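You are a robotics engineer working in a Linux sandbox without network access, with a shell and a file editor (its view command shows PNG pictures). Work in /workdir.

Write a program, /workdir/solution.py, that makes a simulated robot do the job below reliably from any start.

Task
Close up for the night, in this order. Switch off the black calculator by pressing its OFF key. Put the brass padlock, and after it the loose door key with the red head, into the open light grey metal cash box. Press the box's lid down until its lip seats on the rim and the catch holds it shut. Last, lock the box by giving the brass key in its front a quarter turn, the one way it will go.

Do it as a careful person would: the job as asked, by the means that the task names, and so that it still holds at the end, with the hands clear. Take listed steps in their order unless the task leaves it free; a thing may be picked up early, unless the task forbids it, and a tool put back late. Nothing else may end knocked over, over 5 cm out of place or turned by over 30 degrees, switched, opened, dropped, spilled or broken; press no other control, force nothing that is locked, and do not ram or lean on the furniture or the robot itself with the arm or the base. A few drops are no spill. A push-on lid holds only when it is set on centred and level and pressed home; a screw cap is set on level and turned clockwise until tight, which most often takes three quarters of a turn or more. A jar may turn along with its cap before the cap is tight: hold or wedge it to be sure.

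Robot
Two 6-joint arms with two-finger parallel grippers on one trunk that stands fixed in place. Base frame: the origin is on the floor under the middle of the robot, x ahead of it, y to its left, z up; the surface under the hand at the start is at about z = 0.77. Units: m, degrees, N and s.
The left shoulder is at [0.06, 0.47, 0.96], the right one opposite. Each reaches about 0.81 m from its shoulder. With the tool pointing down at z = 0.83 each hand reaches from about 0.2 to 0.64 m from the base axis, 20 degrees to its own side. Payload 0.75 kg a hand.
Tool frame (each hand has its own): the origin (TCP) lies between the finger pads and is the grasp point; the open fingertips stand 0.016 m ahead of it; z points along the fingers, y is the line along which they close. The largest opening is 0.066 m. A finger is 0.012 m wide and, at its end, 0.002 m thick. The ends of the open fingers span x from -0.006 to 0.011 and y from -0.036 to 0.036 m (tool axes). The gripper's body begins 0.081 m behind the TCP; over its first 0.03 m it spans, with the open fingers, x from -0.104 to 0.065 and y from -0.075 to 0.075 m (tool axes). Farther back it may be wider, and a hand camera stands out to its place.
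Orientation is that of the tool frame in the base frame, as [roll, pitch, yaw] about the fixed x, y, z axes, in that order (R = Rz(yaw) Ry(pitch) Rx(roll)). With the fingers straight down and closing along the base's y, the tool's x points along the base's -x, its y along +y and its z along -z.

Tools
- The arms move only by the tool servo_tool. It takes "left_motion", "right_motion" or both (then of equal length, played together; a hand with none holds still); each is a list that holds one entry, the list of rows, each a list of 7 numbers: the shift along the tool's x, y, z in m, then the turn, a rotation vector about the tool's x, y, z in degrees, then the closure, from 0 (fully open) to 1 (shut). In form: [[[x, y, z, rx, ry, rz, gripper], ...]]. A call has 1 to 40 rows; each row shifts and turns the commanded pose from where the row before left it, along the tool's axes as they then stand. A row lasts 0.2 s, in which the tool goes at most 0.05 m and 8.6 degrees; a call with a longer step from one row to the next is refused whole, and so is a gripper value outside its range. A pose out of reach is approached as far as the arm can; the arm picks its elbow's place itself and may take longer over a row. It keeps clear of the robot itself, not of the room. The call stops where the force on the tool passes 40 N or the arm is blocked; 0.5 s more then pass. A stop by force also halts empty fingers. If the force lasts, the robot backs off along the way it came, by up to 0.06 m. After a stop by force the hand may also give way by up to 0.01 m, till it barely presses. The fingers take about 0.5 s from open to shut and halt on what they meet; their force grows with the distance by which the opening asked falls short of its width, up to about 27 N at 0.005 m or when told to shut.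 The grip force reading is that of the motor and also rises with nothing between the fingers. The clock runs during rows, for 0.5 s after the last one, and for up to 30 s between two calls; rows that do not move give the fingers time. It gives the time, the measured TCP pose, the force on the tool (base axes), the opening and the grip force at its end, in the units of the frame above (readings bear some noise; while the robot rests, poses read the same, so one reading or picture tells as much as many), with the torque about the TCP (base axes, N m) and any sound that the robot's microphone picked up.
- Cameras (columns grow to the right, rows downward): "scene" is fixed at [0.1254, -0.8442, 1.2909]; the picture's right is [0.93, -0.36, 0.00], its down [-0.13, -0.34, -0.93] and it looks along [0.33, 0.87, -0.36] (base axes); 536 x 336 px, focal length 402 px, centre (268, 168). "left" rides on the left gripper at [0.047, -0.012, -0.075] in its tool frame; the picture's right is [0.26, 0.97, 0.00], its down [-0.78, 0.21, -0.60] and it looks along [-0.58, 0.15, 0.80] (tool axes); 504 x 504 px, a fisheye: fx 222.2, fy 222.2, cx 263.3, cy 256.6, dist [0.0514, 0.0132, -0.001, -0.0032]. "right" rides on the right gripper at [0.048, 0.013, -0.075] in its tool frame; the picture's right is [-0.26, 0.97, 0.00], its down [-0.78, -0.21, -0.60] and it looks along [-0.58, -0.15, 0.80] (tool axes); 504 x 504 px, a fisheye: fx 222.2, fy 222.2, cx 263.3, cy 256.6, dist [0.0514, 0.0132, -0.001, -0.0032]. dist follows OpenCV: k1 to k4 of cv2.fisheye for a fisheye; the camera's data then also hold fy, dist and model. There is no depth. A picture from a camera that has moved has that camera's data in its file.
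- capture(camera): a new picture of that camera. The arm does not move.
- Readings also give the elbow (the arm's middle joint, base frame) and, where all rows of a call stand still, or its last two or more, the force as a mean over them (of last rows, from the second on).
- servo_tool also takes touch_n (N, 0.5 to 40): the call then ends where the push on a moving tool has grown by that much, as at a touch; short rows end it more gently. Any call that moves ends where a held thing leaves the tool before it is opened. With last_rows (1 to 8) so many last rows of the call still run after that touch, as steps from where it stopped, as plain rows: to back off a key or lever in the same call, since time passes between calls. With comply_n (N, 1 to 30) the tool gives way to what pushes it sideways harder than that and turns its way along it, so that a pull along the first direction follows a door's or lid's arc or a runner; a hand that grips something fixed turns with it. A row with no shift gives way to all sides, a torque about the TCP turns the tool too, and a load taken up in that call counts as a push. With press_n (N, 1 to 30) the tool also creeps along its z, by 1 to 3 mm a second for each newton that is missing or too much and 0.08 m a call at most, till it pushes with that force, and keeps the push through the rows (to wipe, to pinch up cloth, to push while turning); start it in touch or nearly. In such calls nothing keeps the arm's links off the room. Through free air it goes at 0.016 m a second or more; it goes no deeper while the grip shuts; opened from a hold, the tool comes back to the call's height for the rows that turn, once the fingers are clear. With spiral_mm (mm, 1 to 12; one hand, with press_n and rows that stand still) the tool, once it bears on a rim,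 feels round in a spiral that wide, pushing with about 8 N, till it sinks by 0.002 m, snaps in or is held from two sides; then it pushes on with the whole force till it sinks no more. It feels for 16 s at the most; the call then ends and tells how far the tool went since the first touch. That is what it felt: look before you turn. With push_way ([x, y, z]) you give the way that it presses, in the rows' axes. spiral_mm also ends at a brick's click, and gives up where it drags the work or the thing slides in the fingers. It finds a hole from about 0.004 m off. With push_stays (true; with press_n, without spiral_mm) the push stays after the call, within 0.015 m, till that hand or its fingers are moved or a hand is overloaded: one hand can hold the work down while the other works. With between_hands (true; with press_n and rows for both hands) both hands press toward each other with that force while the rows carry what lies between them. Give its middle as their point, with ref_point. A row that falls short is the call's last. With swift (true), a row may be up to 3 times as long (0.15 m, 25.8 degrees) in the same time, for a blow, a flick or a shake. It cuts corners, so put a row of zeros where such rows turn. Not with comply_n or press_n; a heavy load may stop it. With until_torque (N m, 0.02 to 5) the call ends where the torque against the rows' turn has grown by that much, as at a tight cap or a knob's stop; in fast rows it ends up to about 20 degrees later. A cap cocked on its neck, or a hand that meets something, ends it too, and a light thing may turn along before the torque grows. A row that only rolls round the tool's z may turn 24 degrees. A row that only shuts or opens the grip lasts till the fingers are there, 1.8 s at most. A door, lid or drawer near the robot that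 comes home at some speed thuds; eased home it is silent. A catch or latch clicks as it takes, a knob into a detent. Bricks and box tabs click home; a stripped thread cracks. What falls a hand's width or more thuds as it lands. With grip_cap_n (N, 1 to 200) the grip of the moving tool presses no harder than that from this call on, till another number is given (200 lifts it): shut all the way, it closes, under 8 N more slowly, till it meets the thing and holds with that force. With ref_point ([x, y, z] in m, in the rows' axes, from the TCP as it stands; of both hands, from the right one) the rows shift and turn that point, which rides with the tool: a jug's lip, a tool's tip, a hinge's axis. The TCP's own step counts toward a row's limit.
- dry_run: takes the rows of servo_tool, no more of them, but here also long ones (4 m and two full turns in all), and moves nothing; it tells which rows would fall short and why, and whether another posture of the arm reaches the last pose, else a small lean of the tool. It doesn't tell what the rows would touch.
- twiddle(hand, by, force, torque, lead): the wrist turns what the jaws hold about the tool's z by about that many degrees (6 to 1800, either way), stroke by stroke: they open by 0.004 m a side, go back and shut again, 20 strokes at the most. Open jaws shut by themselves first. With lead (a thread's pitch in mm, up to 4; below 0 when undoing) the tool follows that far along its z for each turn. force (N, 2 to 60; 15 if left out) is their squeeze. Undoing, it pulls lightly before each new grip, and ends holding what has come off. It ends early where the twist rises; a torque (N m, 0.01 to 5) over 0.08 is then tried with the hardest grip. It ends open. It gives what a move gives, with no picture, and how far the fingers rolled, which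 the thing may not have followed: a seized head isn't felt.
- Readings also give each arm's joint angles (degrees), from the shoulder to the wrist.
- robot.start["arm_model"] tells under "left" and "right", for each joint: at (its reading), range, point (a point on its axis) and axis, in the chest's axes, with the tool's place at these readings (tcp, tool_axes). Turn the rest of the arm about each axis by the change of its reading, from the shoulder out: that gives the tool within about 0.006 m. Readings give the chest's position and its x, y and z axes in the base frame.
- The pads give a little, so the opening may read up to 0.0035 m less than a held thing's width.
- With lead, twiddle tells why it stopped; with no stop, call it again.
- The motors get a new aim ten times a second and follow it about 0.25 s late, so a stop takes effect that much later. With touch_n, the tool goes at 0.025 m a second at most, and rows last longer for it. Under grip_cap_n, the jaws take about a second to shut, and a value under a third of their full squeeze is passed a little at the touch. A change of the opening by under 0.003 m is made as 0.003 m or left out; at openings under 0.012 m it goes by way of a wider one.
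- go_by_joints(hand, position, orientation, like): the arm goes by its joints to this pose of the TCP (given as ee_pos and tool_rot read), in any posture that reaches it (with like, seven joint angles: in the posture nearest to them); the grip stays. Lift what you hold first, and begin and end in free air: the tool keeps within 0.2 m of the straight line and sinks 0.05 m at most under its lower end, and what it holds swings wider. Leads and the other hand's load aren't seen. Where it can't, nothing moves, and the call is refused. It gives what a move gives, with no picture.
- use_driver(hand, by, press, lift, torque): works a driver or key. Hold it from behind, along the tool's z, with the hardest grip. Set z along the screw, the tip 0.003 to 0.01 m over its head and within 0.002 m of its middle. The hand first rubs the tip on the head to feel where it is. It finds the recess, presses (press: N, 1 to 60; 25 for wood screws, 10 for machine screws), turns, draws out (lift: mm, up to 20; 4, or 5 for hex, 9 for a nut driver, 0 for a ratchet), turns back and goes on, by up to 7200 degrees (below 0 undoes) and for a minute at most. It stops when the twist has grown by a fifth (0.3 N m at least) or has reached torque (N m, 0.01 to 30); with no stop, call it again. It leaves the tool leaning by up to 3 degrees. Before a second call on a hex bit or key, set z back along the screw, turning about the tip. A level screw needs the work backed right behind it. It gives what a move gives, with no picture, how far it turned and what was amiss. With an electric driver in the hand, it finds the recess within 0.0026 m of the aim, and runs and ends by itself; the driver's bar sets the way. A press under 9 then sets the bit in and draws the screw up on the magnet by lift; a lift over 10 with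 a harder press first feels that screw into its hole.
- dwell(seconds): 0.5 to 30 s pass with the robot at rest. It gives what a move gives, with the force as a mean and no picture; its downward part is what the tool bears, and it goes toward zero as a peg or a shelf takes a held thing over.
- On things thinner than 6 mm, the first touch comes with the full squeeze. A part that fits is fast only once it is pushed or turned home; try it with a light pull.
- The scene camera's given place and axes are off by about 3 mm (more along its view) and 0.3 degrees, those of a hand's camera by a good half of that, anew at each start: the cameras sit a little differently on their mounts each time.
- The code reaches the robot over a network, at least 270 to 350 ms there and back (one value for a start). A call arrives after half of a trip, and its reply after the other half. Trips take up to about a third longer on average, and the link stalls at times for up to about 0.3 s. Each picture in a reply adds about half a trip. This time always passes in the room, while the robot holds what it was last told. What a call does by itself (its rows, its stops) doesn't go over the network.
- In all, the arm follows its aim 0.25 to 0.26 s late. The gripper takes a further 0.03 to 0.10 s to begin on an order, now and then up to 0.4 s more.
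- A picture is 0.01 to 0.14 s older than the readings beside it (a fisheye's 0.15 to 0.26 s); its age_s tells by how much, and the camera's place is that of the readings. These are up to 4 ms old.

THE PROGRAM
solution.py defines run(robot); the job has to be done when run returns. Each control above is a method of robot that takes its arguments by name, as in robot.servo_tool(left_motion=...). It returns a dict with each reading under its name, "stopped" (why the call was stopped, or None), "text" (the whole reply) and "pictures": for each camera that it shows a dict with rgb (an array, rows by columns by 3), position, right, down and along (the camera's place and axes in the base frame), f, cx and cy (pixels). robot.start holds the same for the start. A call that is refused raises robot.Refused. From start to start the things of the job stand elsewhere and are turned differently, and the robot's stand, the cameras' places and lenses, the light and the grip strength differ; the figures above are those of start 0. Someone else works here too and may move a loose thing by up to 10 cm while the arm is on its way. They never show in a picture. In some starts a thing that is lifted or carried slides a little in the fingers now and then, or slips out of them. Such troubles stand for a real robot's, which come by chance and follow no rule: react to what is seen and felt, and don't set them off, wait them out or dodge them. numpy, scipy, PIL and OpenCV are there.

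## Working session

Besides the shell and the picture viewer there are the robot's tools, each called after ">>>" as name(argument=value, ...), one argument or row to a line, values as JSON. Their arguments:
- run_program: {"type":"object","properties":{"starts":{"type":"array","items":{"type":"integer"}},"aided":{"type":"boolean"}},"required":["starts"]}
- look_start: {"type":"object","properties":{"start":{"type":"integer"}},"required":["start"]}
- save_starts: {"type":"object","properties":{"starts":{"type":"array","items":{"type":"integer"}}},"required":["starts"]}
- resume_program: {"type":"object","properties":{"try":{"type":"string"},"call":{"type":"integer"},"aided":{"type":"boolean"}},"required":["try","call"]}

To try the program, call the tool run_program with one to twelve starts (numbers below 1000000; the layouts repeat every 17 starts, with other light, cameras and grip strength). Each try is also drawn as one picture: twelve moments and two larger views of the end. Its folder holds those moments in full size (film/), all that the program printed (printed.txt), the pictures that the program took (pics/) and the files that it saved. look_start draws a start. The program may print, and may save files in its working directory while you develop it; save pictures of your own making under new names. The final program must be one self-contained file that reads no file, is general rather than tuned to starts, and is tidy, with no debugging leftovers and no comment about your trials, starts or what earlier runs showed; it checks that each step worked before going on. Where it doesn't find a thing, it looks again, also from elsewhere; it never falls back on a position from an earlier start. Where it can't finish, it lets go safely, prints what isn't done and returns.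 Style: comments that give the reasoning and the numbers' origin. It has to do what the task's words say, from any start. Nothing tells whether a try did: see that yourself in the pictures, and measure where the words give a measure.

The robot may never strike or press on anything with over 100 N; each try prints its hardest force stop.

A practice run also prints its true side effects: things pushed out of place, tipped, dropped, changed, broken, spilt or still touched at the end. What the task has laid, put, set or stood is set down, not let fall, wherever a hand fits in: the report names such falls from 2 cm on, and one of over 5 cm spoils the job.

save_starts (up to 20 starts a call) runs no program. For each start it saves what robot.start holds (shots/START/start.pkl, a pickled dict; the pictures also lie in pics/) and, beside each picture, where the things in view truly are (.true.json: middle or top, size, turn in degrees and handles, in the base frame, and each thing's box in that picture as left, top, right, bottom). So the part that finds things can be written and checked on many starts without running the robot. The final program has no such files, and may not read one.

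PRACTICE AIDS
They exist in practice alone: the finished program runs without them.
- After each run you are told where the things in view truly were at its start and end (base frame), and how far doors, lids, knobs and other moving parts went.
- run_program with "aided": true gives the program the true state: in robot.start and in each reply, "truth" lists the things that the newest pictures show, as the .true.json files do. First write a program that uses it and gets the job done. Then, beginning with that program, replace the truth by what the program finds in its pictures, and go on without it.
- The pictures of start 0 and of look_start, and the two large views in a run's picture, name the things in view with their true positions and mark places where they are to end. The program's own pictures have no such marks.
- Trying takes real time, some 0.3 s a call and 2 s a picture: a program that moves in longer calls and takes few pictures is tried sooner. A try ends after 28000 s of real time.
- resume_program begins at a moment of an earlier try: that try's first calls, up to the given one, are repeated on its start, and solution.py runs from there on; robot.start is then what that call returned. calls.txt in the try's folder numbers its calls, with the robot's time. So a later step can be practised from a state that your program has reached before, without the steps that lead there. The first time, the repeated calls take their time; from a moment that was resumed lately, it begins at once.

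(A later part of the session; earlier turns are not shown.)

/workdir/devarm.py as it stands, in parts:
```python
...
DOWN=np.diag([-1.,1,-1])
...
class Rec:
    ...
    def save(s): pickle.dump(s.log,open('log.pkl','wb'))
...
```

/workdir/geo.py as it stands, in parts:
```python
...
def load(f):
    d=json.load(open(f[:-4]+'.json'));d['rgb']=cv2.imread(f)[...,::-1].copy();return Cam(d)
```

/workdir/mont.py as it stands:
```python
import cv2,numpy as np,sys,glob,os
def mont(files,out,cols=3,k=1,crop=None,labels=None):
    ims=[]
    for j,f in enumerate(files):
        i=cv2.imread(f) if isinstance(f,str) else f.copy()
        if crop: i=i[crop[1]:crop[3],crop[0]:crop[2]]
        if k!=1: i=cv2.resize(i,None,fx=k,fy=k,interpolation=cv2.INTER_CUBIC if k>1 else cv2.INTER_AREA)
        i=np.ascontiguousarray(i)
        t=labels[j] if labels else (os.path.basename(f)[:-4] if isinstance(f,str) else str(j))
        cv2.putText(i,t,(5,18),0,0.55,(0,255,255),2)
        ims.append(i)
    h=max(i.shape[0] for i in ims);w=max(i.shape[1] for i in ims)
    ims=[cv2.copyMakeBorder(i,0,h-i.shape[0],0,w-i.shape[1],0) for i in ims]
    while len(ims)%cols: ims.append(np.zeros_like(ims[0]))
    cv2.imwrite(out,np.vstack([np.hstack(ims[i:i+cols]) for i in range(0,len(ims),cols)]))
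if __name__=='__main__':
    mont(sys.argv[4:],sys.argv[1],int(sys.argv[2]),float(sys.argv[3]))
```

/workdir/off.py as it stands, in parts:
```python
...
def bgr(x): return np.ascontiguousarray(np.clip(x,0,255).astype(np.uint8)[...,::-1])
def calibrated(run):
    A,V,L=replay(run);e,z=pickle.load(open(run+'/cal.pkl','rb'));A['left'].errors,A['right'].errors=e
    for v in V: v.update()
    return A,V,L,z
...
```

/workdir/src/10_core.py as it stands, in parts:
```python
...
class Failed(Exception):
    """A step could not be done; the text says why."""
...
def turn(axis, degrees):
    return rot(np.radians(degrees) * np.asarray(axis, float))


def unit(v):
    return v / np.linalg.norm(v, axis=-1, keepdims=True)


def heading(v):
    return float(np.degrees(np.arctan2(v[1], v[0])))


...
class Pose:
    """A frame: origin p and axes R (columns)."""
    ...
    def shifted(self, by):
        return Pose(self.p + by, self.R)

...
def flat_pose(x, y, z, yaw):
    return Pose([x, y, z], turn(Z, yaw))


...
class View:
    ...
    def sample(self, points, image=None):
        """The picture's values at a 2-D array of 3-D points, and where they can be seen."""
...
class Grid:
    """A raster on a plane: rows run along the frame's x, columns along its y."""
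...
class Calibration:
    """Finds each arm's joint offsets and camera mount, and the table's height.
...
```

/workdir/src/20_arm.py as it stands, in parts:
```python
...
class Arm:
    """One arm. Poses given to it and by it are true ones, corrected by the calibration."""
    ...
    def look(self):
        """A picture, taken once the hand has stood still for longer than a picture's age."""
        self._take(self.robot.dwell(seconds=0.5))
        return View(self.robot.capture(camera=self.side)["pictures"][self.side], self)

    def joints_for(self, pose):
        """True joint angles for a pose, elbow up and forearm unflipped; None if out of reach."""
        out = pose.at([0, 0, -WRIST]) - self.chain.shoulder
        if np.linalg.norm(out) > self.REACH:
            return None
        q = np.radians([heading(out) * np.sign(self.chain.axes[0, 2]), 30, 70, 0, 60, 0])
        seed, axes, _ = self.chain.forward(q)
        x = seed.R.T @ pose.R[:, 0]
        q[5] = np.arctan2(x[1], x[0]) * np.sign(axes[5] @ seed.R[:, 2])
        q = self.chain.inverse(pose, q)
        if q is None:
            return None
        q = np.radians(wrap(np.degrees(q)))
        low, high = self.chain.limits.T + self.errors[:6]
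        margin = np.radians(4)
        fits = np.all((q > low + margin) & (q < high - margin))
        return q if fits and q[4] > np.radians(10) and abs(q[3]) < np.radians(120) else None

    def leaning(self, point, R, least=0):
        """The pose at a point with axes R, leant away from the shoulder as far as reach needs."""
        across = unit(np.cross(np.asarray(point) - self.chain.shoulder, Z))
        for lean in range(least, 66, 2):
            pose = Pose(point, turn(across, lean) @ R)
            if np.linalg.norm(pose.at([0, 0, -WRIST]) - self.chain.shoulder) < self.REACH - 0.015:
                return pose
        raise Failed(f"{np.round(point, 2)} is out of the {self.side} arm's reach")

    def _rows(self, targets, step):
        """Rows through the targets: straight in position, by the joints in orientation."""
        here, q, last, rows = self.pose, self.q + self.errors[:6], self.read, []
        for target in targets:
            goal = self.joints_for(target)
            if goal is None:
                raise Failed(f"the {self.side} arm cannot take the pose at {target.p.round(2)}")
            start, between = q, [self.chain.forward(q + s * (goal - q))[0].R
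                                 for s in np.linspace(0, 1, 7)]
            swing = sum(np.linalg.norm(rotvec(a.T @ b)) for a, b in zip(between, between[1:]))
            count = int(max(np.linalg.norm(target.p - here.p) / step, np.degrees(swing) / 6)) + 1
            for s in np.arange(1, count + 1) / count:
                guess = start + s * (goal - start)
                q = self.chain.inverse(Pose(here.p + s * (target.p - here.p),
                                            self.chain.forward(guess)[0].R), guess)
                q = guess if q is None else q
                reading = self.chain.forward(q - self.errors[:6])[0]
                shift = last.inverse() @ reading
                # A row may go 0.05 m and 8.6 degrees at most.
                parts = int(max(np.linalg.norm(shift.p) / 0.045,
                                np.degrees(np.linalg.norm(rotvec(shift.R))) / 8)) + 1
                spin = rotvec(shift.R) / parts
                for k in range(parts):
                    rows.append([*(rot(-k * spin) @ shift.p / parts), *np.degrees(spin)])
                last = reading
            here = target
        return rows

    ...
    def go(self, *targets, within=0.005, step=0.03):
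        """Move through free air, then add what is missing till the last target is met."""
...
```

View /workdir/v/a.png

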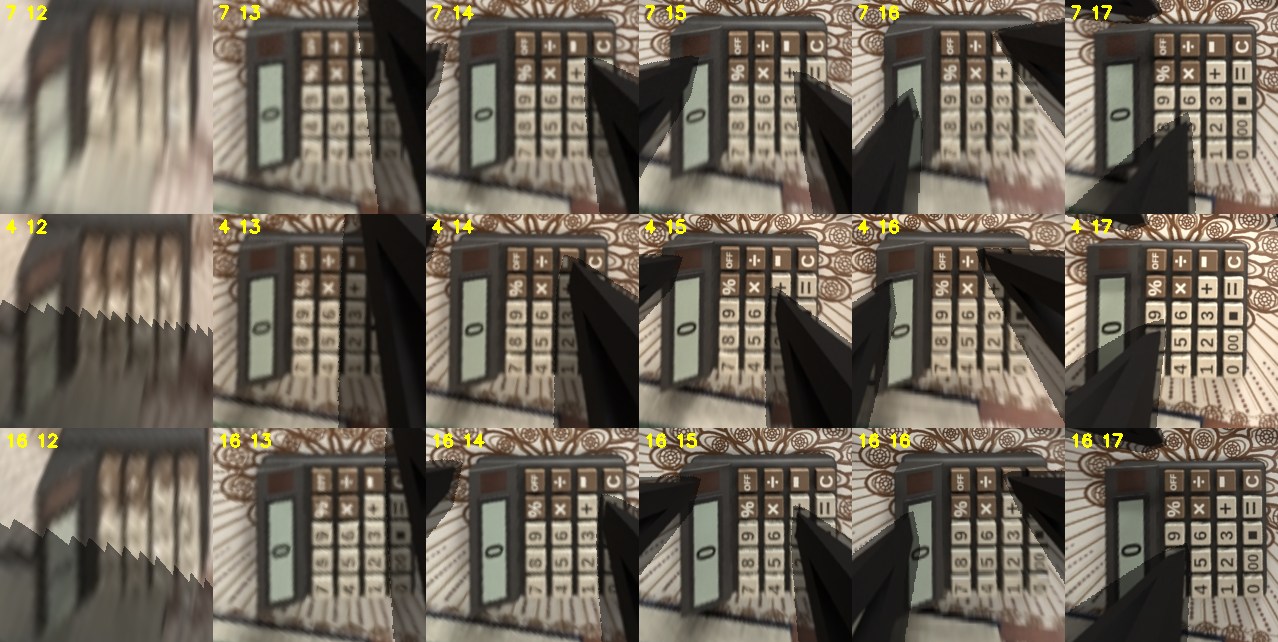

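```bash
cd /workdir && cat > /tmp/a.py <<'E'
from off import *
for s in range(17):
    T={}
    for f in glob.glob('shots/%d/pics/*.true.json'%s):
        d=json.load(open(f));d=d if isinstance(d,list) else [x for x in d.values() if isinstance(x,list)][0]
        for t in d:
            if 'centre' in t: T[t['name']]=t
    sh=np.array([.06,-.47])
    f=lambda n:(T[n]['centre'][:2],T[n].get('yaw'),round(float(np.linalg.norm(np.array(T[n]['centre'][:2])-sh)),3)) if n in T else None
    print(s,f('cash box')[0],f('padlock'),f('door key'),f('off key'))
E
python3 -c "exec(open('/tmp/a.py').read())"; sed -n 1,60p runs/005_start0/solution.py | grep -n -A22 "def main"
```

```text
0 [0.5, 0.07] ([0.421, -0.281], -155.0, 0.407) ([0.476, -0.142], 3.0, 0.53) ([0.665, -0.183], None, 0.67)
1 [0.5, 0.12] ([0.351, -0.185], 20.0, 0.407) ([0.452, -0.098], -95.0, 0.54) None
2 [0.5, 0.07] ([0.346, -0.103], 119.0, 0.465) ([0.481, -0.135], -155.0, 0.538) ([0.665, -0.183], None, 0.67)
3 [0.5, 0.12] ([0.385, -0.181], -113.0, 0.435) ([0.418, -0.106], -122.0, 0.511) None
4 [0.5, 0.02] ([0.34, -0.1], -150.0, 0.464) ([0.465, -0.18], 5.0, 0.498) ([0.665, -0.233], None, 0.65)
5 [0.5, 0.07] ([0.413, -0.146], -46.0, 0.479) ([0.49, -0.15], -90.0, 0.536) None
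6 [0.5, -0.03] ([0.435, -0.331], -137.0, 0.4) ([0.479, -0.244], -26.0, 0.476) ([0.665, -0.283], None, 0.633)
7 [0.5, 0.07] ([0.309, -0.185], -125.0, 0.378) ([0.464, -0.151], -116.0, 0.515) ([0.665, -0.183], None, 0.67)
8 [0.5, 0.02] ([0.354, -0.178], 15.0, 0.414) ([0.453, -0.201], 155.0, 0.476) None
9 [0.5, 0.02] ([0.412, -0.318], 79.0, 0.383) ([0.455, -0.194], -85.0, 0.482) ([0.665, -0.233], None, 0.65)
10 [0.5, 0.07] ([0.411, -0.27], 47.0, 0.404) ([0.463, -0.139], -100.0, 0.522) ([0.665, -0.183], None, 0.67)
11 [0.5, -0.03] ([0.438, -0.326], 18.0, 0.404) ([0.416, -0.249], -161.0, 0.419) ([0.665, -0.283], None, 0.633)
12 [0.5, 0.07] ([0.442, -0.222], 45.0, 0.455) ([0.47, -0.148], -15.0, 0.521) None
13 [0.5, 0.02] ([0.302, -0.11], 89.0, 0.434) ([0.446, -0.184], -14.0, 0.48) ([0.665, -0.233], None, 0.65)
14 [0.5, 0.07] ([0.277, -0.08], -59.0, 0.446) ([0.461, -0.135], -84.0, 0.523) None
15 [0.55, 0.07] ([0.476, -0.233], -71.0, 0.479) ([0.495, -0.154], 33.0, 0.538) None
16 [0.5, 0.02] ([0.317, -0.238], -149.0, 0.346) ([0.452, -0.211], -71.0, 0.47) ([0.665, -0.233], None, 0.65)
29:def main(robot):
30-    l=Arm(robot,'left');r=Arm(robot,'right')
31-    b=[t for t in robot.start['truth'] if t['name']=='cash box' and 'centre' in t][0]['centre']
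32-    box=flat_pose(b[0],b[1],.77,0)
33-    C,V=survey(l,r)
34-    print('calls',len(robot.log)-1)
35-    pickle.dump(([a.errors for a in C.arms],C.z),open('/workdir/cal0.pkl','wb'))
36-    P=fork(box,105,25,25);print(P.p,P.R,l.joints_for(P))
37-    l.go(Pose(P.at([0,0,-.06]),P.R),within=.003);l.look();tr(robot);l.go(P,within=.003);l.look()
38-    for th in [95,85,75,65,55,45,35]:
39-        l.move(fork(box,th,np.interp(th,[30,105],[-30,25]),25),step=.01);print(th,tr(robot,'cash box lid'),l.reply['left_ft_force'],l.reply['stopped'],[x for x in l.reply['text'].split('\n') if 'ound' in x])
40-    l.look()
41-import pickle
```

```bash
cd /workdir && python3 - <<'E'
s=open('src/20_arm.py').read()
a=s.index("    def leaning(");b=s.index("    def _rows(")
s=s[:a]+'''    def leaning(self, point, yaw, offset=(0, 0, 0), least=0):
        """The pose that brings `offset` (tool axes) to a point, the fingers down and turned
        by `yaw`, then leant away from the shoulder as far as the reach needs."""
        across = unit(np.cross(np.asarray(point) - self.chain.shoulder, Z))
        for lean in range(least, 66, 2):
            R = turn(across, lean) @ turn(Z, yaw) @ DOWN
            pose = Pose(point - R @ offset, R)
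            if self.joints_for(pose, spare=0.012) is not None:
                return pose
        raise Failed(f"{np.round(point, 2)} is out of the {self.side} arm's reach")

    def bearing(self, point):
        return heading(point - self.chain.shoulder)

    def look_at(self, point, distance, twist=0):
        """A picture with the point straight ahead of the camera, where no finger hides it."""
        ahead = [0.047, 0, distance - 0.075]        # the camera's given place, and on from it
        self.go(self.leaning(point, self.bearing(point) + twist, ahead), within=0.015)
        return self.look()

'''+s[b:]
s=s.replace("def joints_for(self, pose):","def joints_for(self, pose, spare=0.0):").replace("if np.linalg.norm(out) > self.REACH:","if np.linalg.norm(out) > self.REACH - spare:")
open('src/20_arm.py','w').write(s)
E
cat > solution.py <<'E'
import sys,glob,pickle;sys.path.insert(0,'/workdir')
exec(''.join(open(f).read() for f in sorted(glob.glob('/workdir/src/[12]*.py'))))
from devarm import Rec
np.set_printoptions(precision=4,suppress=True,linewidth=200)
def run(robot):
    robot=Rec(robot)
    try: main(robot)
    finally: robot.save()
def main(robot):
    l=Arm(robot,'left');r=Arm(robot,'right');V=[]
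    for a,P,park in[(l,[((.35,.12,1.05),0,0),((.42,.1,1.06),0,30),((.33,.02,.97),-70,20),((.36,.04,.95),40,0)],(.33,.36,1.05)),(r,[((.36,-.25,1.05),0,0),((.34,-.3,.93),20,30),((.42,-.12,1.0),-70,0),((.47,-.3,.95),70,0),((.58,-.27,1.02),0,16)],None)]:
        for p,yaw,lean in P:
            a.go(a.leaning(np.array(p),yaw,least=lean),within=.02);V.append(a.look())
        if park: a.go(Pose(park,DOWN),within=.02)
    C=Calibration([l,r]);ok=C.fit(V);z=C.z
    pickle.dump(([a.errors for a in C.arms],C.z),open('cal.pkl','wb'))
    T={}
    for n,k,o in robot.log:
        for t in o.get('truth') or []:
            if 'centre' in t: T[t['name']]=t
    c=lambda n:np.array(T[n]['centre'])
    off=c('off key')+[0,0,.002]
    r.look_at(off+[.042,.012,0],.22)
    r.go(r.leaning(off+[0,0,.035],r.bearing(off),[.008,0,.016]));r.look()
    r.go(r.pose.shifted([-.05,-.02,.1]),within=.02)
    for n,dy in(('padlock',90),('door key',0)):
        p=c(n);r.look_at(p,.2)
        yaw=T[n]['yaw']+dy;yaw=r.bearing(p)+(yaw-r.bearing(p)+90)%180-90
        r.go(r.leaning(p+[0,0,.035],yaw,[0,0,.016]));r.look()
        r.go(r.pose.shifted([0,0,.1]),within=.02)
    b=c('cash box');r.look_at(b+[-.02,-.06,-.02],.26)
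    r.go(Pose([.33,-.36,1.05],DOWN),within=.02)
    l.look_at(b+[-.06,0,0],.28);l.look_at(c('cash box key'),.18)
    print(ok,round(z,4))
E
```

```text
(no output)
```

>>> run_program(
  starts=[17,18,19,20,21,22,23,24,25],
  aided=true,
)

```text
start 17: the program ran to its end; ended at 100 s after 61 calls; force stops 0; side effects: none; picture: runs/008_start17/film.png
truly, at the start (base frame, m): off key middle [0.665, -0.183, 0.787], slid to -0.0 (shut 0.0, open 0.002); padlock middle [0.421, -0.281, 0.779], turned -155.0 degrees; cash box top [0.5, 0.07, 0.775], turned -90.0 degrees; door key middle [0.476, -0.142, 0.772], turned 3.0 degrees; cash box lid middle [0.63, 0.071, 0.905], turned to 105.0 degrees (shut 0.0, open 105.0); cash box key middle [0.393, 0.07, 0.804], turned to 90.0 degrees (shut 0.0, open 90.0); cash box middle [0.5, 0.07, 0.798], turned -90.0 degrees
truly, at the end (base frame, m): off key middle [0.665, -0.183, 0.787], slid to -0.0 (shut 0.0, open 0.002); padlock middle [0.421, -0.281, 0.779], turned -155.0 degrees; cash box top [0.5, 0.07, 0.775], turned -90.0 degrees; door key middle [0.476, -0.142, 0.772], turned 3.0 degrees; cash box lid middle [0.63, 0.071, 0.905], turned to 105.0 degrees (shut 0.0, open 105.0); cash box key middle [0.393, 0.07, 0.804], turned to 90.0 degrees (shut 0.0, open 90.0); cash box middle [0.5, 0.07, 0.798], turned -90.0 degrees; lace mat middle [0.37, -0.19, 0.771], turned -89.0 degrees; fibre tag middle [0.61, 0.23, 0.771], turned -90.0 degrees; clear key middle [0.655, -0.12, 0.787], slid to -0.0 (shut 0.0, open 0.002); minus key middle [0.658, -0.141, 0.787], slid to -0.0 (shut 0.0, open 0.002); equals key middle [0.676, -0.117, 0.787], slid to -0.0 (shut 0.0, open 0.002); plus key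 middle [0.679, -0.138, 0.787], slid to -0.0 (shut 0.0, open 0.002); divide key middle [0.661, -0.162, 0.787], slid to -0.0 (shut 0.0, open 0.002); point key middle [0.697, -0.114, 0.787], slid to -0.0 (shut 0.0, open 0.002); lace mat middle [0.665, -0.165, 0.771], turned -89.0 degrees
truly, parts that move: off key slides from 0 (shut) to 2 (open) mm: -0 at the start, -0 to -0 on the way, -0 at the end; cash box lid turns from 0 (shut) to 105 (open) degrees: 105 at the start, 105 to 105 on the way, 105 at the end; cash box key turns from 0 (shut) to 90 (open) degrees: 90 at the start, 90 to 90 on the way, 90 at the end; clear key slides from 0 (shut) to 2 (open) mm: -0 at the start, -0 to -0 on the way, -0 at the end; equals key slides from 0 (shut) to 2 (open) mm: -0 at the start, -0 to -0 on the way, -0 at the end; minus key slides from 0 (shut) to 2 (open) mm: -0 at the start, -0 to -0 on the way, -0 at the end; point key slides from 0 (shut) to 2 (open) mm: -0 at the start, -0 to -0 on the way, -0 at the end; plus key slides from 0 (shut) to 2 (open) mm: -0 at the start, -0 to -0 on the way, -0 at the end
True 0.7698

start 18: the program ran to its end; ended at 103 s after 63 calls; force stops 0; side effects: none; picture: runs/008_start18/film.png
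truly, at the start (base frame, m): padlock middle [0.351, -0.185, 0.779], turned 21.0 degrees; cash box top [0.5, 0.12, 0.775], turned -90.0 degrees; door key middle [0.452, -0.098, 0.772], turned -95.0 degrees; cash box lid middle [0.63, 0.121, 0.905], turned to 105.0 degrees (shut 0.0, open 105.0); cash box key middle [0.393, 0.12, 0.804], turned to 90.0 degrees (shut 0.0, open 90.0); cash box middle [0.5, 0.12, 0.798], turned -90.0 degrees; lace mat middle [0.37, -0.14, 0.771], turned -88.0 degrees
truly, at the end (base frame, m): off key middle [0.665, -0.133, 0.787], slid to -0.0 (shut 0.0, open 0.002); padlock middle [0.351, -0.185, 0.779], turned 21.0 degrees; cash box top [0.5, 0.12, 0.775], turned -90.0 degrees; door key middle [0.452, -0.098, 0.772], turned -95.0 degrees; cash box lid middle [0.63, 0.121, 0.905], turned to 105.0 degrees (shut 0.0, open 105.0); cash box key middle [0.393, 0.12, 0.804], turned to 90.0 degrees (shut 0.0, open 90.0); cash box middle [0.5, 0.12, 0.798], turned -90.0 degrees; lace mat middle [0.37, -0.14, 0.771], turned -88.0 degrees; clear key middle [0.655, -0.07, 0.787], slid to -0.0 (shut 0.0, open 0.002); fibre tag middle [0.61, 0.28, 0.771], turned -90.0 degrees; minus key middle [0.658, -0.091, 0.787], slid to -0.0 (shut 0.0, open 0.002); equals key middle [0.676, -0.067, 0.787], slid to -0.0 (shut 0.0, open 0.002); divide key middle [0.661, -0.112, 0.787], slid to -0.0 (shut 0.0, open 0.002); plus key middle [0.679, -0.088, 0.787], slid to -0.0 (shut 0.0, open 0.002); point key middle [0.697, -0.064, 0.787], slid to -0.0 (shut 0.0, open 0.002); lace mat middle [0.665, -0.115, 0.771], turned -89.0 degrees
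truly, parts that move: cash box lid turns from 0 (shut) to 105 (open) degrees: 105 at the start, 105 to 105 on the way, 105 at the end; cash box key turns from 0 (shut) to 90 (open) degrees: 90 at the start, 90 to 90 on the way, 90 at the end; off key slides from 0 (shut) to 2 (open) mm: -0 at the start, -0 to -0 on the way, -0 at the end; clear key slides from 0 (shut) to 2 (open) mm: -0 at the start, -0 to -0 on the way, -0 at the end; minus key slides from 0 (shut) to 2 (open) mm: -0 at the start, -0 to -0 on the way, -0 at the end; equals key slides from 0 (shut) to 2 (open) mm: -0 at the start, -0 to -0 on the way, -0 at the end; plus key slides from 0 (shut) to 2 (open) mm: -0 at the start, -0 to -0 on the way, -0 at the end; divide key slides from 0 (shut) to 2 (open) mm: -0 at the start, -0 to -0 on the way, -0 at the end
True 0.7719

start 19: the program ran to its end; ended at 99 s after 64 calls; force stops 0; side effects: none; picture: runs/008_start19/film.png
truly, at the start (base frame, m): off key middle [0.665, -0.183, 0.787], slid to -0.0 (shut 0.0, open 0.002); padlock middle [0.346, -0.103, 0.779], turned 119.0 degrees; cash box top [0.5, 0.07, 0.775], turned -90.0 degrees; door key middle [0.481, -0.135, 0.772], turned -155.0 degrees; cash box lid middle [0.63, 0.071, 0.905], turned to 105.0 degrees (shut 0.0, open 105.0); cash box key middle [0.393, 0.07, 0.804], turned to 90.0 degrees (shut 0.0, open 90.0); lace mat middle [0.37, -0.19, 0.771], turned -89.0 degrees; cash box middle [0.5, 0.07, 0.798], turned -90.0 degrees
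truly, at the end (base frame, m): off key middle [0.665, -0.183, 0.787], slid to -0.0 (shut 0.0, open 0.002); padlock middle [0.346, -0.103, 0.779], turned 119.0 degrees; cash box top [0.5, 0.07, 0.775], turned -90.0 degrees; door key middle [0.481, -0.135, 0.772], turned -155.0 degrees; cash box lid middle [0.63, 0.071, 0.905], turned to 105.0 degrees (shut 0.0, open 105.0); cash box key middle [0.393, 0.07, 0.804], turned to 90.0 degrees (shut 0.0, open 90.0); cash box middle [0.5, 0.07, 0.798], turned -90.0 degrees; lace mat middle [0.37, -0.19, 0.771], turned -89.0 degrees; fibre tag middle [0.61, 0.23, 0.771], turned -90.0 degrees; clear key middle [0.655, -0.12, 0.787], slid to -0.0 (shut 0.0, open 0.002); minus key middle [0.658, -0.141, 0.787], slid to -0.0 (shut 0.0, open 0.002); equals key middle [0.676, -0.117, 0.787], slid to -0.0 (shut 0.0, open 0.002); plus key middle [0.679, -0.138, 0.787], slid to -0.0 (shut 0.0, open 0.002); divide key middle [0.661, -0.162, 0.787], slid to -0.0 (shut 0.0, open 0.002); point key middle [0.697, -0.114, 0.787], slid to -0.0 (shut 0.0, open 0.002); lace mat middle [0.665, -0.165, 0.771], turned -89.0 degrees
truly, parts that move: off key slides from 0 (shut) to 2 (open) mm: -0 at the start, -0 to -0 on the way, -0 at the end; cash box lid turns from 0 (shut) to 105 (open) degrees: 105 at the start, 105 to 105 on the way, 105 at the end; cash box key turns from 0 (shut) to 90 (open) degrees: 90 at the start, 90 to 90 on the way, 90 at the end; clear key slides from 0 (shut) to 2 (open) mm: -0 at the start, -0 to -0 on the way, -0 at the end; equals key slides from 0 (shut) to 2 (open) mm: -0 at the start, -0 to -0 on the way, -0 at the end; minus key slides from 0 (shut) to 2 (open) mm: -0 at the start, -0 to -0 on the way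, -0 at the end; point key slides from 0 (shut) to 2 (open) mm: -0 at the start, -0 to -0 on the way, -0 at the end; plus key slides from 0 (shut) to 2 (open) mm: -0 at the start, -0 to -0 on the way, -0 at the end
True 0.773

start 20: the program ran to its end; ended at 102 s after 64 calls; force stops 0; side effects: none; picture: runs/008_start20/film.png
truly, at the start (base frame, m): padlock middle [0.385, -0.181, 0.779], turned -113.0 degrees; cash box top [0.5, 0.12, 0.775], turned -90.0 degrees; door key middle [0.418, -0.106, 0.772], turned -122.0 degrees; cash box lid middle [0.63, 0.121, 0.905], turned to 105.0 degrees (shut 0.0, open 105.0); cash box key middle [0.393, 0.12, 0.804], turned to 90.0 degrees (shut 0.0, open 90.0); cash box middle [0.5, 0.12, 0.798], turned -90.0 degrees; lace mat middle [0.37, -0.14, 0.771], turned -88.0 degrees
truly, at the end (base frame, m): off key middle [0.665, -0.133, 0.787], slid to -0.0 (shut 0.0, open 0.002); padlock middle [0.385, -0.181, 0.779], turned -113.0 degrees; cash box top [0.5, 0.12, 0.775], turned -90.0 degrees; door key middle [0.418, -0.106, 0.772], turned -122.0 degrees; cash box lid middle [0.63, 0.121, 0.905], turned to 105.0 degrees (shut 0.0, open 105.0); cash box key middle [0.393, 0.12, 0.804], turned to 90.0 degrees (shut 0.0, open 90.0); cash box middle [0.5, 0.12, 0.798], turned -90.0 degrees; lace mat middle [0.37, -0.14, 0.771], turned -88.0 degrees; clear key middle [0.655, -0.07, 0.787], slid to -0.0 (shut 0.0, open 0.002); fibre tag middle [0.61, 0.28, 0.771], turned -90.0 degrees; minus key middle [0.658, -0.091, 0.787], slid to -0.0 (shut 0.0, open 0.002); equals key middle [0.676, -0.067, 0.787], slid to -0.0 (shut 0.0, open 0.002); divide key middle [0.661, -0.112, 0.787],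 slid to -0.0 (shut 0.0, open 0.002); plus key middle [0.679, -0.088, 0.787], slid to -0.0 (shut 0.0, open 0.002); point key middle [0.697, -0.064, 0.787], slid to -0.0 (shut 0.0, open 0.002); lace mat middle [0.665, -0.115, 0.771], turned -89.0 degrees
truly, parts that move: cash box lid turns from 0 (shut) to 105 (open) degrees: 105 at the start, 105 to 105 on the way, 105 at the end; cash box key turns from 0 (shut) to 90 (open) degrees: 90 at the start, 90 to 90 on the way, 90 at the end; off key slides from 0 (shut) to 2 (open) mm: -0 at the start, -0 to -0 on the way, -0 at the end; clear key slides from 0 (shut) to 2 (open) mm: -0 at the start, -0 to -0 on the way, -0 at the end; minus key slides from 0 (shut) to 2 (open) mm: -0 at the start, -0 to -0 on the way, -0 at the end; equals key slides from 0 (shut) to 2 (open) mm: -0 at the start, -0 to -0 on the way, -0 at the end; plus key slides from 0 (shut) to 2 (open) mm: -0 at the start, -0 to -0 on the way, -0 at the end; divide key slides from 0 (shut) to 2 (open) mm: -0 at the start, -0 to -0 on the way, -0 at the end
True 0.772

start 21: the program ran to its end; ended at 103 s after 64 calls; force stops 0; side effects: none; picture: runs/008_start21/film.png
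truly, at the start (base frame, m): padlock middle [0.34, -0.1, 0.779], turned -151.0 degrees; cash box top [0.5, 0.02, 0.775], turned -90.0 degrees; door key middle [0.465, -0.18, 0.772], turned 5.0 degrees; cash box lid middle [0.63, 0.021, 0.905], turned to 105.0 degrees (shut 0.0, open 105.0); cash box key middle [0.393, 0.02, 0.804], turned to 90.0 degrees (shut 0.0, open 90.0); cash box middle [0.5, 0.02, 0.798], turned -90.0 degrees
truly, at the end (base frame, m): off key middle [0.665, -0.233, 0.787], slid to -0.0 (shut 0.0, open 0.002); padlock middle [0.34, -0.1, 0.779], turned -151.0 degrees; cash box top [0.5, 0.02, 0.775], turned -90.0 degrees; door key middle [0.465, -0.18, 0.772], turned 5.0 degrees; cash box lid middle [0.63, 0.021, 0.905], turned to 105.0 degrees (shut 0.0, open 105.0); cash box key middle [0.393, 0.02, 0.804], turned to 90.0 degrees (shut 0.0, open 90.0); cash box middle [0.5, 0.02, 0.798], turned -90.0 degrees; lace mat middle [0.37, -0.24, 0.771], turned -89.0 degrees; fibre tag middle [0.61, 0.18, 0.771], turned -90.0 degrees; clear key middle [0.655, -0.17, 0.787], slid to -0.0 (shut 0.0, open 0.002); minus key middle [0.658, -0.191, 0.787], slid to -0.0 (shut 0.0, open 0.002); equals key middle [0.676, -0.167, 0.787], slid to -0.0 (shut 0.0, open 0.002); fibre tag middle [0.61, 0.26, 0.771], turned -82.0 degrees; plus key middle [0.679, -0.188, 0.787], slid to -0.0 (shut 0.0, open 0.002); divide key middle [0.661, -0.212, 0.787], slid to -0.0 (shut 0.0, open 0.002); lace mat middle [0.665, -0.215, 0.771], turned -89.0 degrees
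truly, parts that move: cash box lid turns from 0 (shut) to 105 (open) degrees: 105 at the start, 105 to 105 on the way, 105 at the end; cash box key turns from 0 (shut) to 90 (open) degrees: 90 at the start, 90 to 90 on the way, 90 at the end; off key slides from 0 (shut) to 2 (open) mm: -0 at the start, -0 to -0 on the way, -0 at the end; clear key slides from 0 (shut) to 2 (open) mm: -0 at the start, -0 to -0 on the way, -0 at the end; minus key slides from 0 (shut) to 2 (open) mm: -0 at the start, -0 to -0 on the way, -0 at the end; divide key slides from 0 (shut) to 2 (open) mm: -0 at the start, -0 to -0 on the way, -0 at the end; times key slides from 0 (shut) to 2 (open) mm: -0 at the start, -0 to -0 on the way, -0 at the end; percent key slides from 0 (shut) to 2 (open) mm: -0 at the start, -0 to -0 on the way, -0 at the end
True 0.7732

start 22: the program ran to its end; ended at 99 s after 64 calls; force stops 0; side effects: none; picture: runs/008_start22/film.png
truly, at the start (base frame, m): padlock middle [0.413, -0.146, 0.779], turned -46.0 degrees; cash box top [0.5, 0.07, 0.775], turned -90.0 degrees; door key middle [0.49, -0.15, 0.772], turned -90.0 degrees; cash box lid middle [0.63, 0.071, 0.905], turned to 105.0 degrees (shut 0.0, open 105.0); cash box key middle [0.393, 0.07, 0.804], turned to 90.0 degrees (shut 0.0, open 90.0); cash box middle [0.5, 0.07, 0.798], turned -90.0 degrees; lace mat middle [0.37, -0.19, 0.771], turned -89.0 degrees
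truly, at the end (base frame, m): off key middle [0.665, -0.183, 0.787], slid to -0.0 (shut 0.0, open 0.002); padlock middle [0.413, -0.146, 0.779], turned -46.0 degrees; cash box top [0.5, 0.07, 0.775], turned -90.0 degrees; door key middle [0.49, -0.15, 0.772], turned -90.0 degrees; cash box lid middle [0.63, 0.071, 0.905], turned to 105.0 degrees (shut 0.0, open 105.0); cash box key middle [0.393, 0.07, 0.804], turned to 90.0 degrees (shut 0.0, open 90.0); cash box middle [0.5, 0.07, 0.798], turned -90.0 degrees; lace mat middle [0.37, -0.19, 0.771], turned -89.0 degrees; fibre tag middle [0.61, 0.23, 0.771], turned -90.0 degrees; clear key middle [0.655, -0.12, 0.787], slid to -0.0 (shut 0.0, open 0.002); minus key middle [0.658, -0.141, 0.787], slid to -0.0 (shut 0.0, open 0.002); equals key middle [0.676, -0.117, 0.787], slid to -0.0 (shut 0.0, open 0.002); plus key middle [0.679, -0.138, 0.787], slid to -0.0 (shut 0.0, open 0.002); divide key middle [0.661, -0.162, 0.787], slid to -0.0 (shut 0.0, open 0.002); lace mat middle [0.665, -0.165, 0.771], turned -89.0 degrees; times key middle [0.682, -0.159, 0.787], slid to -0.0 (shut 0.0, open 0.002)
truly, parts that move: cash box lid turns from 0 (shut) to 105 (open) degrees: 105 at the start, 105 to 105 on the way, 105 at the end; cash box key turns from 0 (shut) to 90 (open) degrees: 90 at the start, 90 to 90 on the way, 90 at the end; off key slides from 0 (shut) to 2 (open) mm: -0 at the start, -0 to -0 on the way, -0 at the end; clear key slides from 0 (shut) to 2 (open) mm: -0 at the start, -0 to -0 on the way, -0 at the end; equals key slides from 0 (shut) to 2 (open) mm: -0 at the start, -0 to -0 on the way, -0 at the end; minus key slides from 0 (shut) to 2 (open) mm: -0 at the start, -0 to -0 on the way,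 -0 at the end; divide key slides from 0 (shut) to 2 (open) mm: -0 at the start, -0 to -0 on the way, -0 at the end; percent key slides from 0 (shut) to 2 (open) mm: -0 at the start, -0 to -0 on the way, -0 at the end
True 0.7732

start 23: the program ran to its end; ended at 102 s after 63 calls; force stops 0; side effects: none; picture: runs/008_start23/film.png
truly, at the start (base frame, m): off key middle [0.665, -0.283, 0.787], slid to -0.0 (shut 0.0, open 0.002); padlock middle [0.435, -0.331, 0.779], turned -137.0 degrees; cash box top [0.5, -0.03, 0.775], turned -90.0 degrees; door key middle [0.479, -0.244, 0.772], turned -27.0 degrees; cash box lid middle [0.63, -0.029, 0.905], turned to 105.0 degrees (shut 0.0, open 105.0); cash box key middle [0.393, -0.03, 0.804], turned to 90.0 degrees (shut 0.0, open 90.0); lace mat middle [0.37, -0.29, 0.771], turned -89.0 degrees; cash box middle [0.5, -0.03, 0.798], turned -90.0 degrees
truly, at the end (base frame, m): off key middle [0.665, -0.283, 0.787], slid to -0.0 (shut 0.0, open 0.002); padlock middle [0.435, -0.331, 0.779], turned -137.0 degrees; cash box top [0.5, -0.03, 0.775], turned -90.0 degrees; door key middle [0.479, -0.244, 0.772], turned -27.0 degrees; cash box lid middle [0.63, -0.029, 0.905], turned to 105.0 degrees (shut 0.0, open 105.0); cash box key middle [0.393, -0.03, 0.804], turned to 90.0 degrees (shut 0.0, open 90.0); cash box middle [0.5, -0.03, 0.798], turned -90.0 degrees; lace mat middle [0.37, -0.29, 0.771], turned -89.0 degrees; fibre tag middle [0.61, 0.13, 0.771], turned -90.0 degrees; clear key middle [0.655, -0.22, 0.787], slid to -0.0 (shut 0.0, open 0.002); minus key middle [0.658, -0.241, 0.787], slid to -0.0 (shut 0.0, open 0.002); equals key middle [0.676, -0.217, 0.787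], slid to -0.0 (shut 0.0, open 0.002); fibre tag middle [0.61, 0.21, 0.771], turned -82.0 degrees; plus key middle [0.679, -0.238, 0.787], slid to -0.0 (shut 0.0, open 0.002); divide key middle [0.661, -0.262, 0.787], slid to -0.0 (shut 0.0, open 0.002); point key middle [0.697, -0.214, 0.787], slid to -0.0 (shut 0.0, open 0.002)
truly, parts that move: off key slides from 0 (shut) to 2 (open) mm: -0 at the start, -0 to -0 on the way, -0 at the end; cash box lid turns from 0 (shut) to 105 (open) degrees: 105 at the start, 105 to 105 on the way, 105 at the end; cash box key turns from 0 (shut) to 90 (open) degrees: 90 at the start, 90 to 90 on the way, 90 at the end; clear key slides from 0 (shut) to 2 (open) mm: -0 at the start, -0 to -0 on the way, -0 at the end; equals key slides from 0 (shut) to 2 (open) mm: -0 at the start, -0 to -0 on the way, -0 at the end; minus key slides from 0 (shut) to 2 (open) mm: -0 at the start, -0 to -0 on the way, -0 at the end; divide key slides from 0 (shut) to 2 (open) mm: -0 at the start, -0 to -0 on the way, -0 at the end; plus key slides from 0 (shut) to 2 (open) mm: -0 at the start, -0 to -0 on the way, -0 at the end
True 0.7682

start 24: the program ran to its end; ended at 106 s after 64 calls; force stops 0; side effects: none; picture: runs/008_start24/film.png
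truly, at the start (base frame, m): off key middle [0.665, -0.183, 0.787], slid to -0.0 (shut 0.0, open 0.002); padlock middle [0.309, -0.185, 0.779], turned -125.0 degrees; cash box top [0.5, 0.07, 0.775], turned -90.0 degrees; door key middle [0.464, -0.151, 0.772], turned -116.0 degrees; cash box lid middle [0.63, 0.071, 0.905], turned to 105.0 degrees (shut 0.0, open 105.0); cash box key middle [0.393, 0.07, 0.804], turned to 90.0 degrees (shut 0.0, open 90.0); lace mat middle [0.37, -0.19, 0.771], turned -88.0 degrees; cash box middle [0.5, 0.07, 0.798], turned -90.0 degrees
truly, at the end (base frame, m): off key middle [0.665, -0.183, 0.787], slid to -0.0 (shut 0.0, open 0.002); padlock middle [0.309, -0.185, 0.779], turned -125.0 degrees; cash box top [0.5, 0.07, 0.775], turned -90.0 degrees; door key middle [0.464, -0.151, 0.772], turned -116.0 degrees; cash box lid middle [0.63, 0.071, 0.905], turned to 105.0 degrees (shut 0.0, open 105.0); cash box key middle [0.393, 0.07, 0.804], turned to 90.0 degrees (shut 0.0, open 90.0); cash box middle [0.5, 0.07, 0.798], turned -90.0 degrees; lace mat middle [0.37, -0.19, 0.771], turned -88.0 degrees; fibre tag middle [0.61, 0.23, 0.771], turned -90.0 degrees; clear key middle [0.655, -0.12, 0.787], slid to -0.0 (shut 0.0, open 0.002); equals key middle [0.676, -0.117, 0.787], slid to -0.0 (shut 0.0, open 0.002); minus key middle [0.658, -0.141, 0.787], slid to -0.0 (shut 0.0, open 0.002); plus key middle [0.679, -0.138, 0.787], slid to -0.0 (shut 0.0, open 0.002); point key middle [0.697, -0.114, 0.787], slid to -0.0 (shut 0.0, open 0.002); divide key middle [0.661, -0.162, 0.787], slid to -0.0 (shut 0.0, open 0.002); fibre tag middle [0.61, 0.31, 0.771], turned -82.0 degrees
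truly, parts that move: off key slides from 0 (shut) to 2 (open) mm: -0 at the start, -0 to -0 on the way, -0 at the end; cash box lid turns from 0 (shut) to 105 (open) degrees: 105 at the start, 105 to 105 on the way, 105 at the end; cash box key turns from 0 (shut) to 90 (open) degrees: 90 at the start, 90 to 90 on the way, 90 at the end; clear key slides from 0 (shut) to 2 (open) mm: -0 at the start, -0 to -0 on the way, -0 at the end; equals key slides from 0 (shut) to 2 (open) mm: -0 at the start, -0 to -0 on the way, -0 at the end; minus key slides from 0 (shut) to 2 (open) mm: -0 at the start, -0 to -0 on the way, -0 at the end; point key slides from 0 (shut) to 2 (open) mm: -0 at the start, -0 to -0 on the way, -0 at the end; plus key slides from 0 (shut) to 2 (open) mm: -0 at the start, -0 to -0 on the way, -0 at the end
True 0.7744

start 25: the program ran to its end; ended at 109 s after 62 calls; force stops 0; side effects: none; picture: runs/008_start25/film.png
truly, at the start (base frame, m): padlock middle [0.354, -0.178, 0.779], turned 15.0 degrees; cash box top [0.5, 0.02, 0.775], turned -90.0 degrees; door key middle [0.453, -0.201, 0.772], turned 155.0 degrees; cash box lid middle [0.63, 0.021, 0.905], turned to 105.0 degrees (shut 0.0, open 105.0); cash box key middle [0.393, 0.02, 0.804], turned to 90.0 degrees (shut 0.0, open 90.0); cash box middle [0.5, 0.02, 0.798], turned -90.0 degrees
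truly, at the end (base frame, m): off key middle [0.665, -0.233, 0.787], slid to -0.0 (shut 0.0, open 0.002); padlock middle [0.354, -0.178, 0.779], turned 15.0 degrees; cash box top [0.5, 0.02, 0.775], turned -90.0 degrees; door key middle [0.453, -0.201, 0.772], turned 155.0 degrees; cash box lid middle [0.63, 0.021, 0.905], turned to 105.0 degrees (shut 0.0, open 105.0); cash box key middle [0.393, 0.02, 0.804], turned to 90.0 degrees (shut 0.0, open 90.0); cash box middle [0.5, 0.02, 0.798], turned -90.0 degrees; lace mat middle [0.37, -0.24, 0.771], turned -88.0 degrees; fibre tag middle [0.61, 0.18, 0.771], turned -90.0 degrees; clear key middle [0.655, -0.17, 0.787], slid to -0.0 (shut 0.0, open 0.002); minus key middle [0.658, -0.191, 0.787], slid to -0.0 (shut 0.0, open 0.002); equals key middle [0.676, -0.167, 0.787], slid to -0.0 (shut 0.0, open 0.002); divide key middle [0.661, -0.212, 0.787], slid to -0.0 (shut 0.0, open 0.002); plus key middle [0.679, -0.188, 0.787], slid to -0.0 (shut 0.0, open 0.002); fibre tag middle [0.61, 0.26, 0.771], turned -82.0 degrees; lace mat middle [0.665, -0.215, 0.771], turned -89.0 degrees
truly, parts that move: cash box lid turns from 0 (shut) to 105 (open) degrees: 105 at the start, 105 to 105 on the way, 105 at the end; cash box key turns from 0 (shut) to 90 (open) degrees: 90 at the start, 90 to 90 on the way, 90 at the end; off key slides from 0 (shut) to 2 (open) mm: -0 at the start, -0 to -0 on the way, -0 at the end; clear key slides from 0 (shut) to 2 (open) mm: -0 at the start, -0 to -0 on the way, -0 at the end; minus key slides from 0 (shut) to 2 (open) mm: -0 at the start, -0 to -0 on the way, -0 at the end; equals key slides from 0 (shut) to 2 (open) mm: -0 at the start, -0 to -0 on the way, -0 at the end; plus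 key slides from 0 (shut) to 2 (open) mm: -0 at the start, -0 to -0 on the way, -0 at the end; divide key slides from 0 (shut) to 2 (open) mm: -0 at the start, -0 to -0 on the way, -0 at the end
True 0.772
```

```bash
cd /workdir && cat >> off.py <<'E'
def truths(L):
    T={}
    for n,k,o in L:
        for t in o.get('truth') or []:
            if 'centre' in t: T.setdefault(t['name'],t)
    return T
_cache={}
def data(s,run='008'):
    r='runs/%s_start%d'%(run,s);A,V,L,z=calibrated(r);return V[2:],truths(L),z
E
cat > /tmp/a.py <<'E'
from off import *
ims=[];lab=[]
for s in range(17,26):
    V,T,z=data(s)
    p=T['padlock']
    for i in (4,5,11,12):
        v=V[i];g=Grid(flat_pose(*p['centre'][:2],z+.015,p['yaw']),(-.04,.04),(-.05,.05),.0007)
        im,seen=v.sample(g.points);ims.append(bgr(im*(.5+.5*seen[...,None])));lab.append('%d %d'%(s,i))
    p=T['door key']
    for i in (4,6,13,14):
        v=V[i];g=Grid(flat_pose(*p['centre'][:2],z+.002,p['yaw']+90),(-.032,.032),(-.04,.04),.00056)
        im,seen=v.sample(g.points);ims.append(bgr(im*(.5+.5*seen[...,None])));lab.append('%d'%(i))
mont(ims,'v/a.png',8,1,labels=lab)
E
python3 -c "exec(open('/tmp/a.py').read())"
```

```text
(no output)
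```

View /workdir/v/a.png

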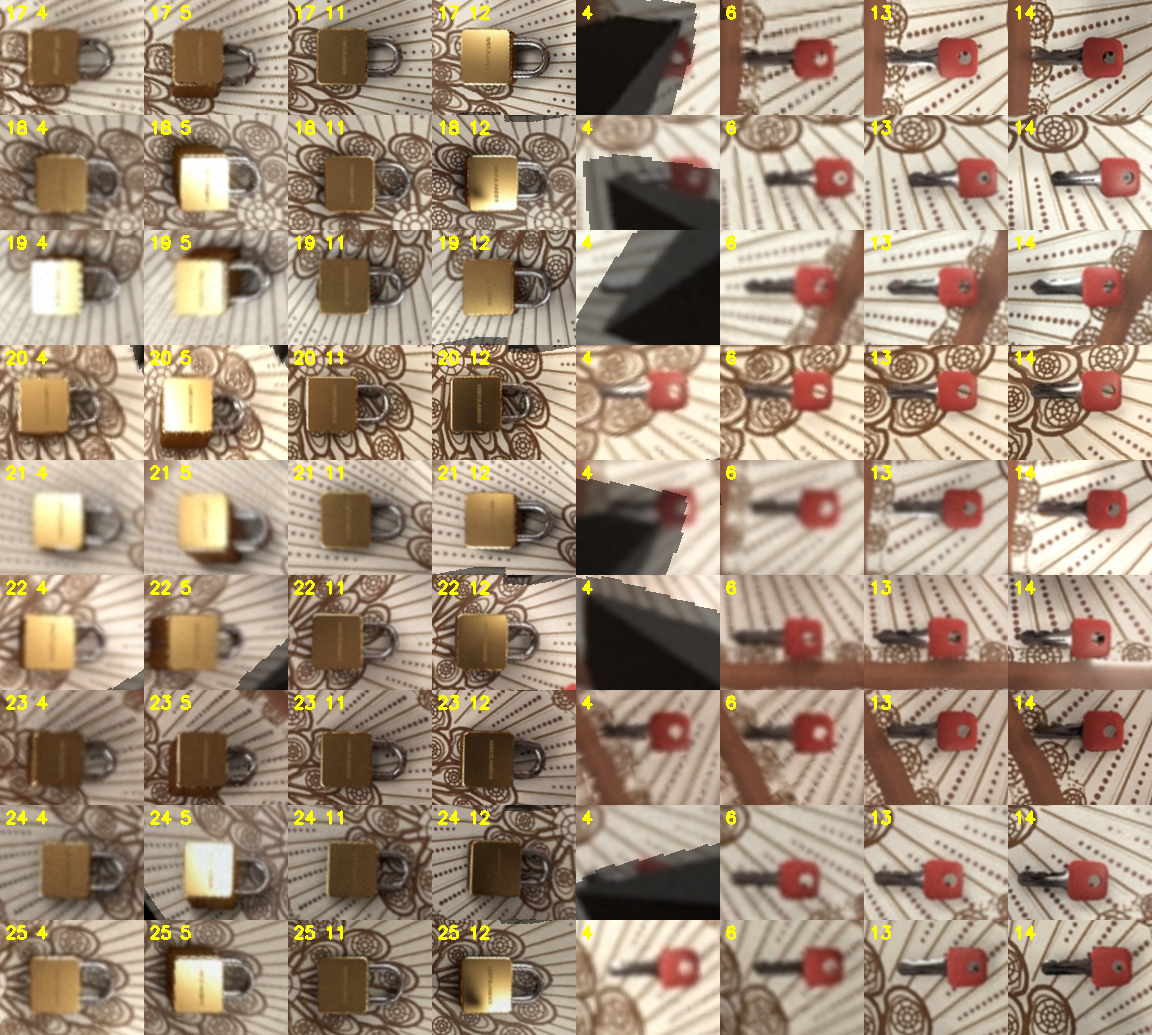

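```bash
cd /workdir && cat > /tmp/a.py <<'E'
from off import *
def f(c): c=np.array(c,float);s=c.sum();return '%3d %5.2f %5.2f |'%(s/3,(c[0]-c[1])/s,(c[1]-c[2])/s)
def med(v,p,r):
    g=Grid(flat_pose(*p,0),(-r,r),(-r,r),r/8);im,seen=v.sample(g.points);return np.median(im[seen],0) if seen.any() else np.ones(3)
print('   finger, cream, padlock, key, boxfloor | left: finger, floor, wood, bow')
for s in range(17,26):
    V,T,z=data(s);o=''
    v=V[11];m=np.zeros((504,504),np.uint8);cv2.circle(m,(263,256),230,1,-1);m=(m>0)&(cv2.dilate(v.free,np.ones((25,25)))==0)
    o+=f(np.median(v.rgb[m],0))
    px=v.rgb[v.free>0].astype(float);b=px.sum(1);o+=f(px[(b>np.percentile(b,70))&(b<np.percentile(b,90))].mean(0))
    p=T['padlock'];c=flat_pose(*p['centre'][:2],z+.015,p['yaw']).at([0,-.0135,0]);o+=f(med(v,c,.008))
    p=T['door key'];c=flat_pose(*p['centre'][:2],z+.002,p['yaw']).at([-.014,0,0]);o+=f(med(V[13],c,.008))
    b=np.array(T['cash box']['centre']);o+=f(med(V[15],b+[0,-.03,-.02],.03))
    v=V[16];m=np.zeros((504,504),np.uint8);cv2.circle(m,(263,256),230,1,-1);m=(m>0)&(cv2.dilate(v.free,np.ones((25,25)))==0)
    o+='|'+f(np.median(v.rgb[m],0))+f(med(v,b+[0,0,-.02],.03))+f(med(v,b+[-.16,.06,-.028],.02))+f(med(V[17],b+[-.108,0,.006],.005))
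    print(s,o)
ims=[]
for s in (17,18,19,23):
    V,T,z=data(s);ims+=[bgr(V[i].rgb) for i in (9,10,15,16)]
mont(ims,'v/a.png',4,.62)
E
python3 -c "exec(open('/tmp/a.py').read())"
```

```text
   finger, cream, padlock, key, boxfloor | left: finger, floor, wood, bow
17  55  0.02  0.02 |181  0.02  0.03 | 66  0.12  0.15 |104  0.30  0.03 |131  0.01  0.01 || 72  0.05  0.04 |121  0.03  0.01 | 96  0.16  0.07 |116  0.14  0.21 |
18  71  0.01  0.01 |205  0.02  0.03 | 80  0.12  0.14 |108  0.27  0.02 |151  0.01  0.01 || 62  0.04  0.03 |109  0.02  0.02 | 92  0.16  0.07 |111  0.13  0.22 |
19  69  0.01  0.01 |216  0.01  0.02 | 76  0.11  0.14 |108  0.29  0.02 |140  0.00  0.01 || 61  0.06  0.03 |115  0.02  0.01 | 89  0.16  0.06 |110  0.13  0.21 |
20  72  0.02  0.04 |205  0.03  0.04 | 71  0.13  0.15 |105  0.29  0.04 |137  0.02  0.03 || 54  0.03  0.03 | 89  0.02  0.01 | 71  0.15  0.07 | 96  0.12  0.22 |
21  81  0.02  0.03 |201  0.02  0.03 | 78  0.11  0.14 | 98  0.28  0.02 |150  0.02  0.01 || 49  0.04  0.03 | 98  0.02  0.02 | 75  0.16  0.08 | 80  0.13  0.23 |
22  65  0.02  0.01 |192  0.03  0.03 | 69  0.14  0.14 |117  0.25  0.03 |127  0.03  0.02 || 56  0.04  0.01 | 99  0.03  0.01 | 79  0.17  0.06 |118  0.13  0.21 |
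23  44  0.05  0.02 |153  0.04  0.03 | 55  0.14  0.14 |100  0.23  0.04 |110  0.03  0.02 || 47  0.03  0.02 | 88  0.02  0.02 | 67  0.16  0.07 | 58  0.15  0.23 |
24  53  0.01  0.01 |164  0.02  0.03 | 57  0.13  0.15 |179  0.04  0.03 |126  0.02  0.01 || 56  0.04  0.02 |104  0.03  0.02 | 84  0.16  0.07 | 51  0.17  0.10 |
25  62  0.01  0.03 |175  0.02  0.03 | 62  0.13  0.14 | 88  0.33  0.03 |132  0.02  0.02 || 55  0.07  0.04 |103  0.03  0.02 | 79  0.17  0.07 | 84  0.15  0.22 |
```

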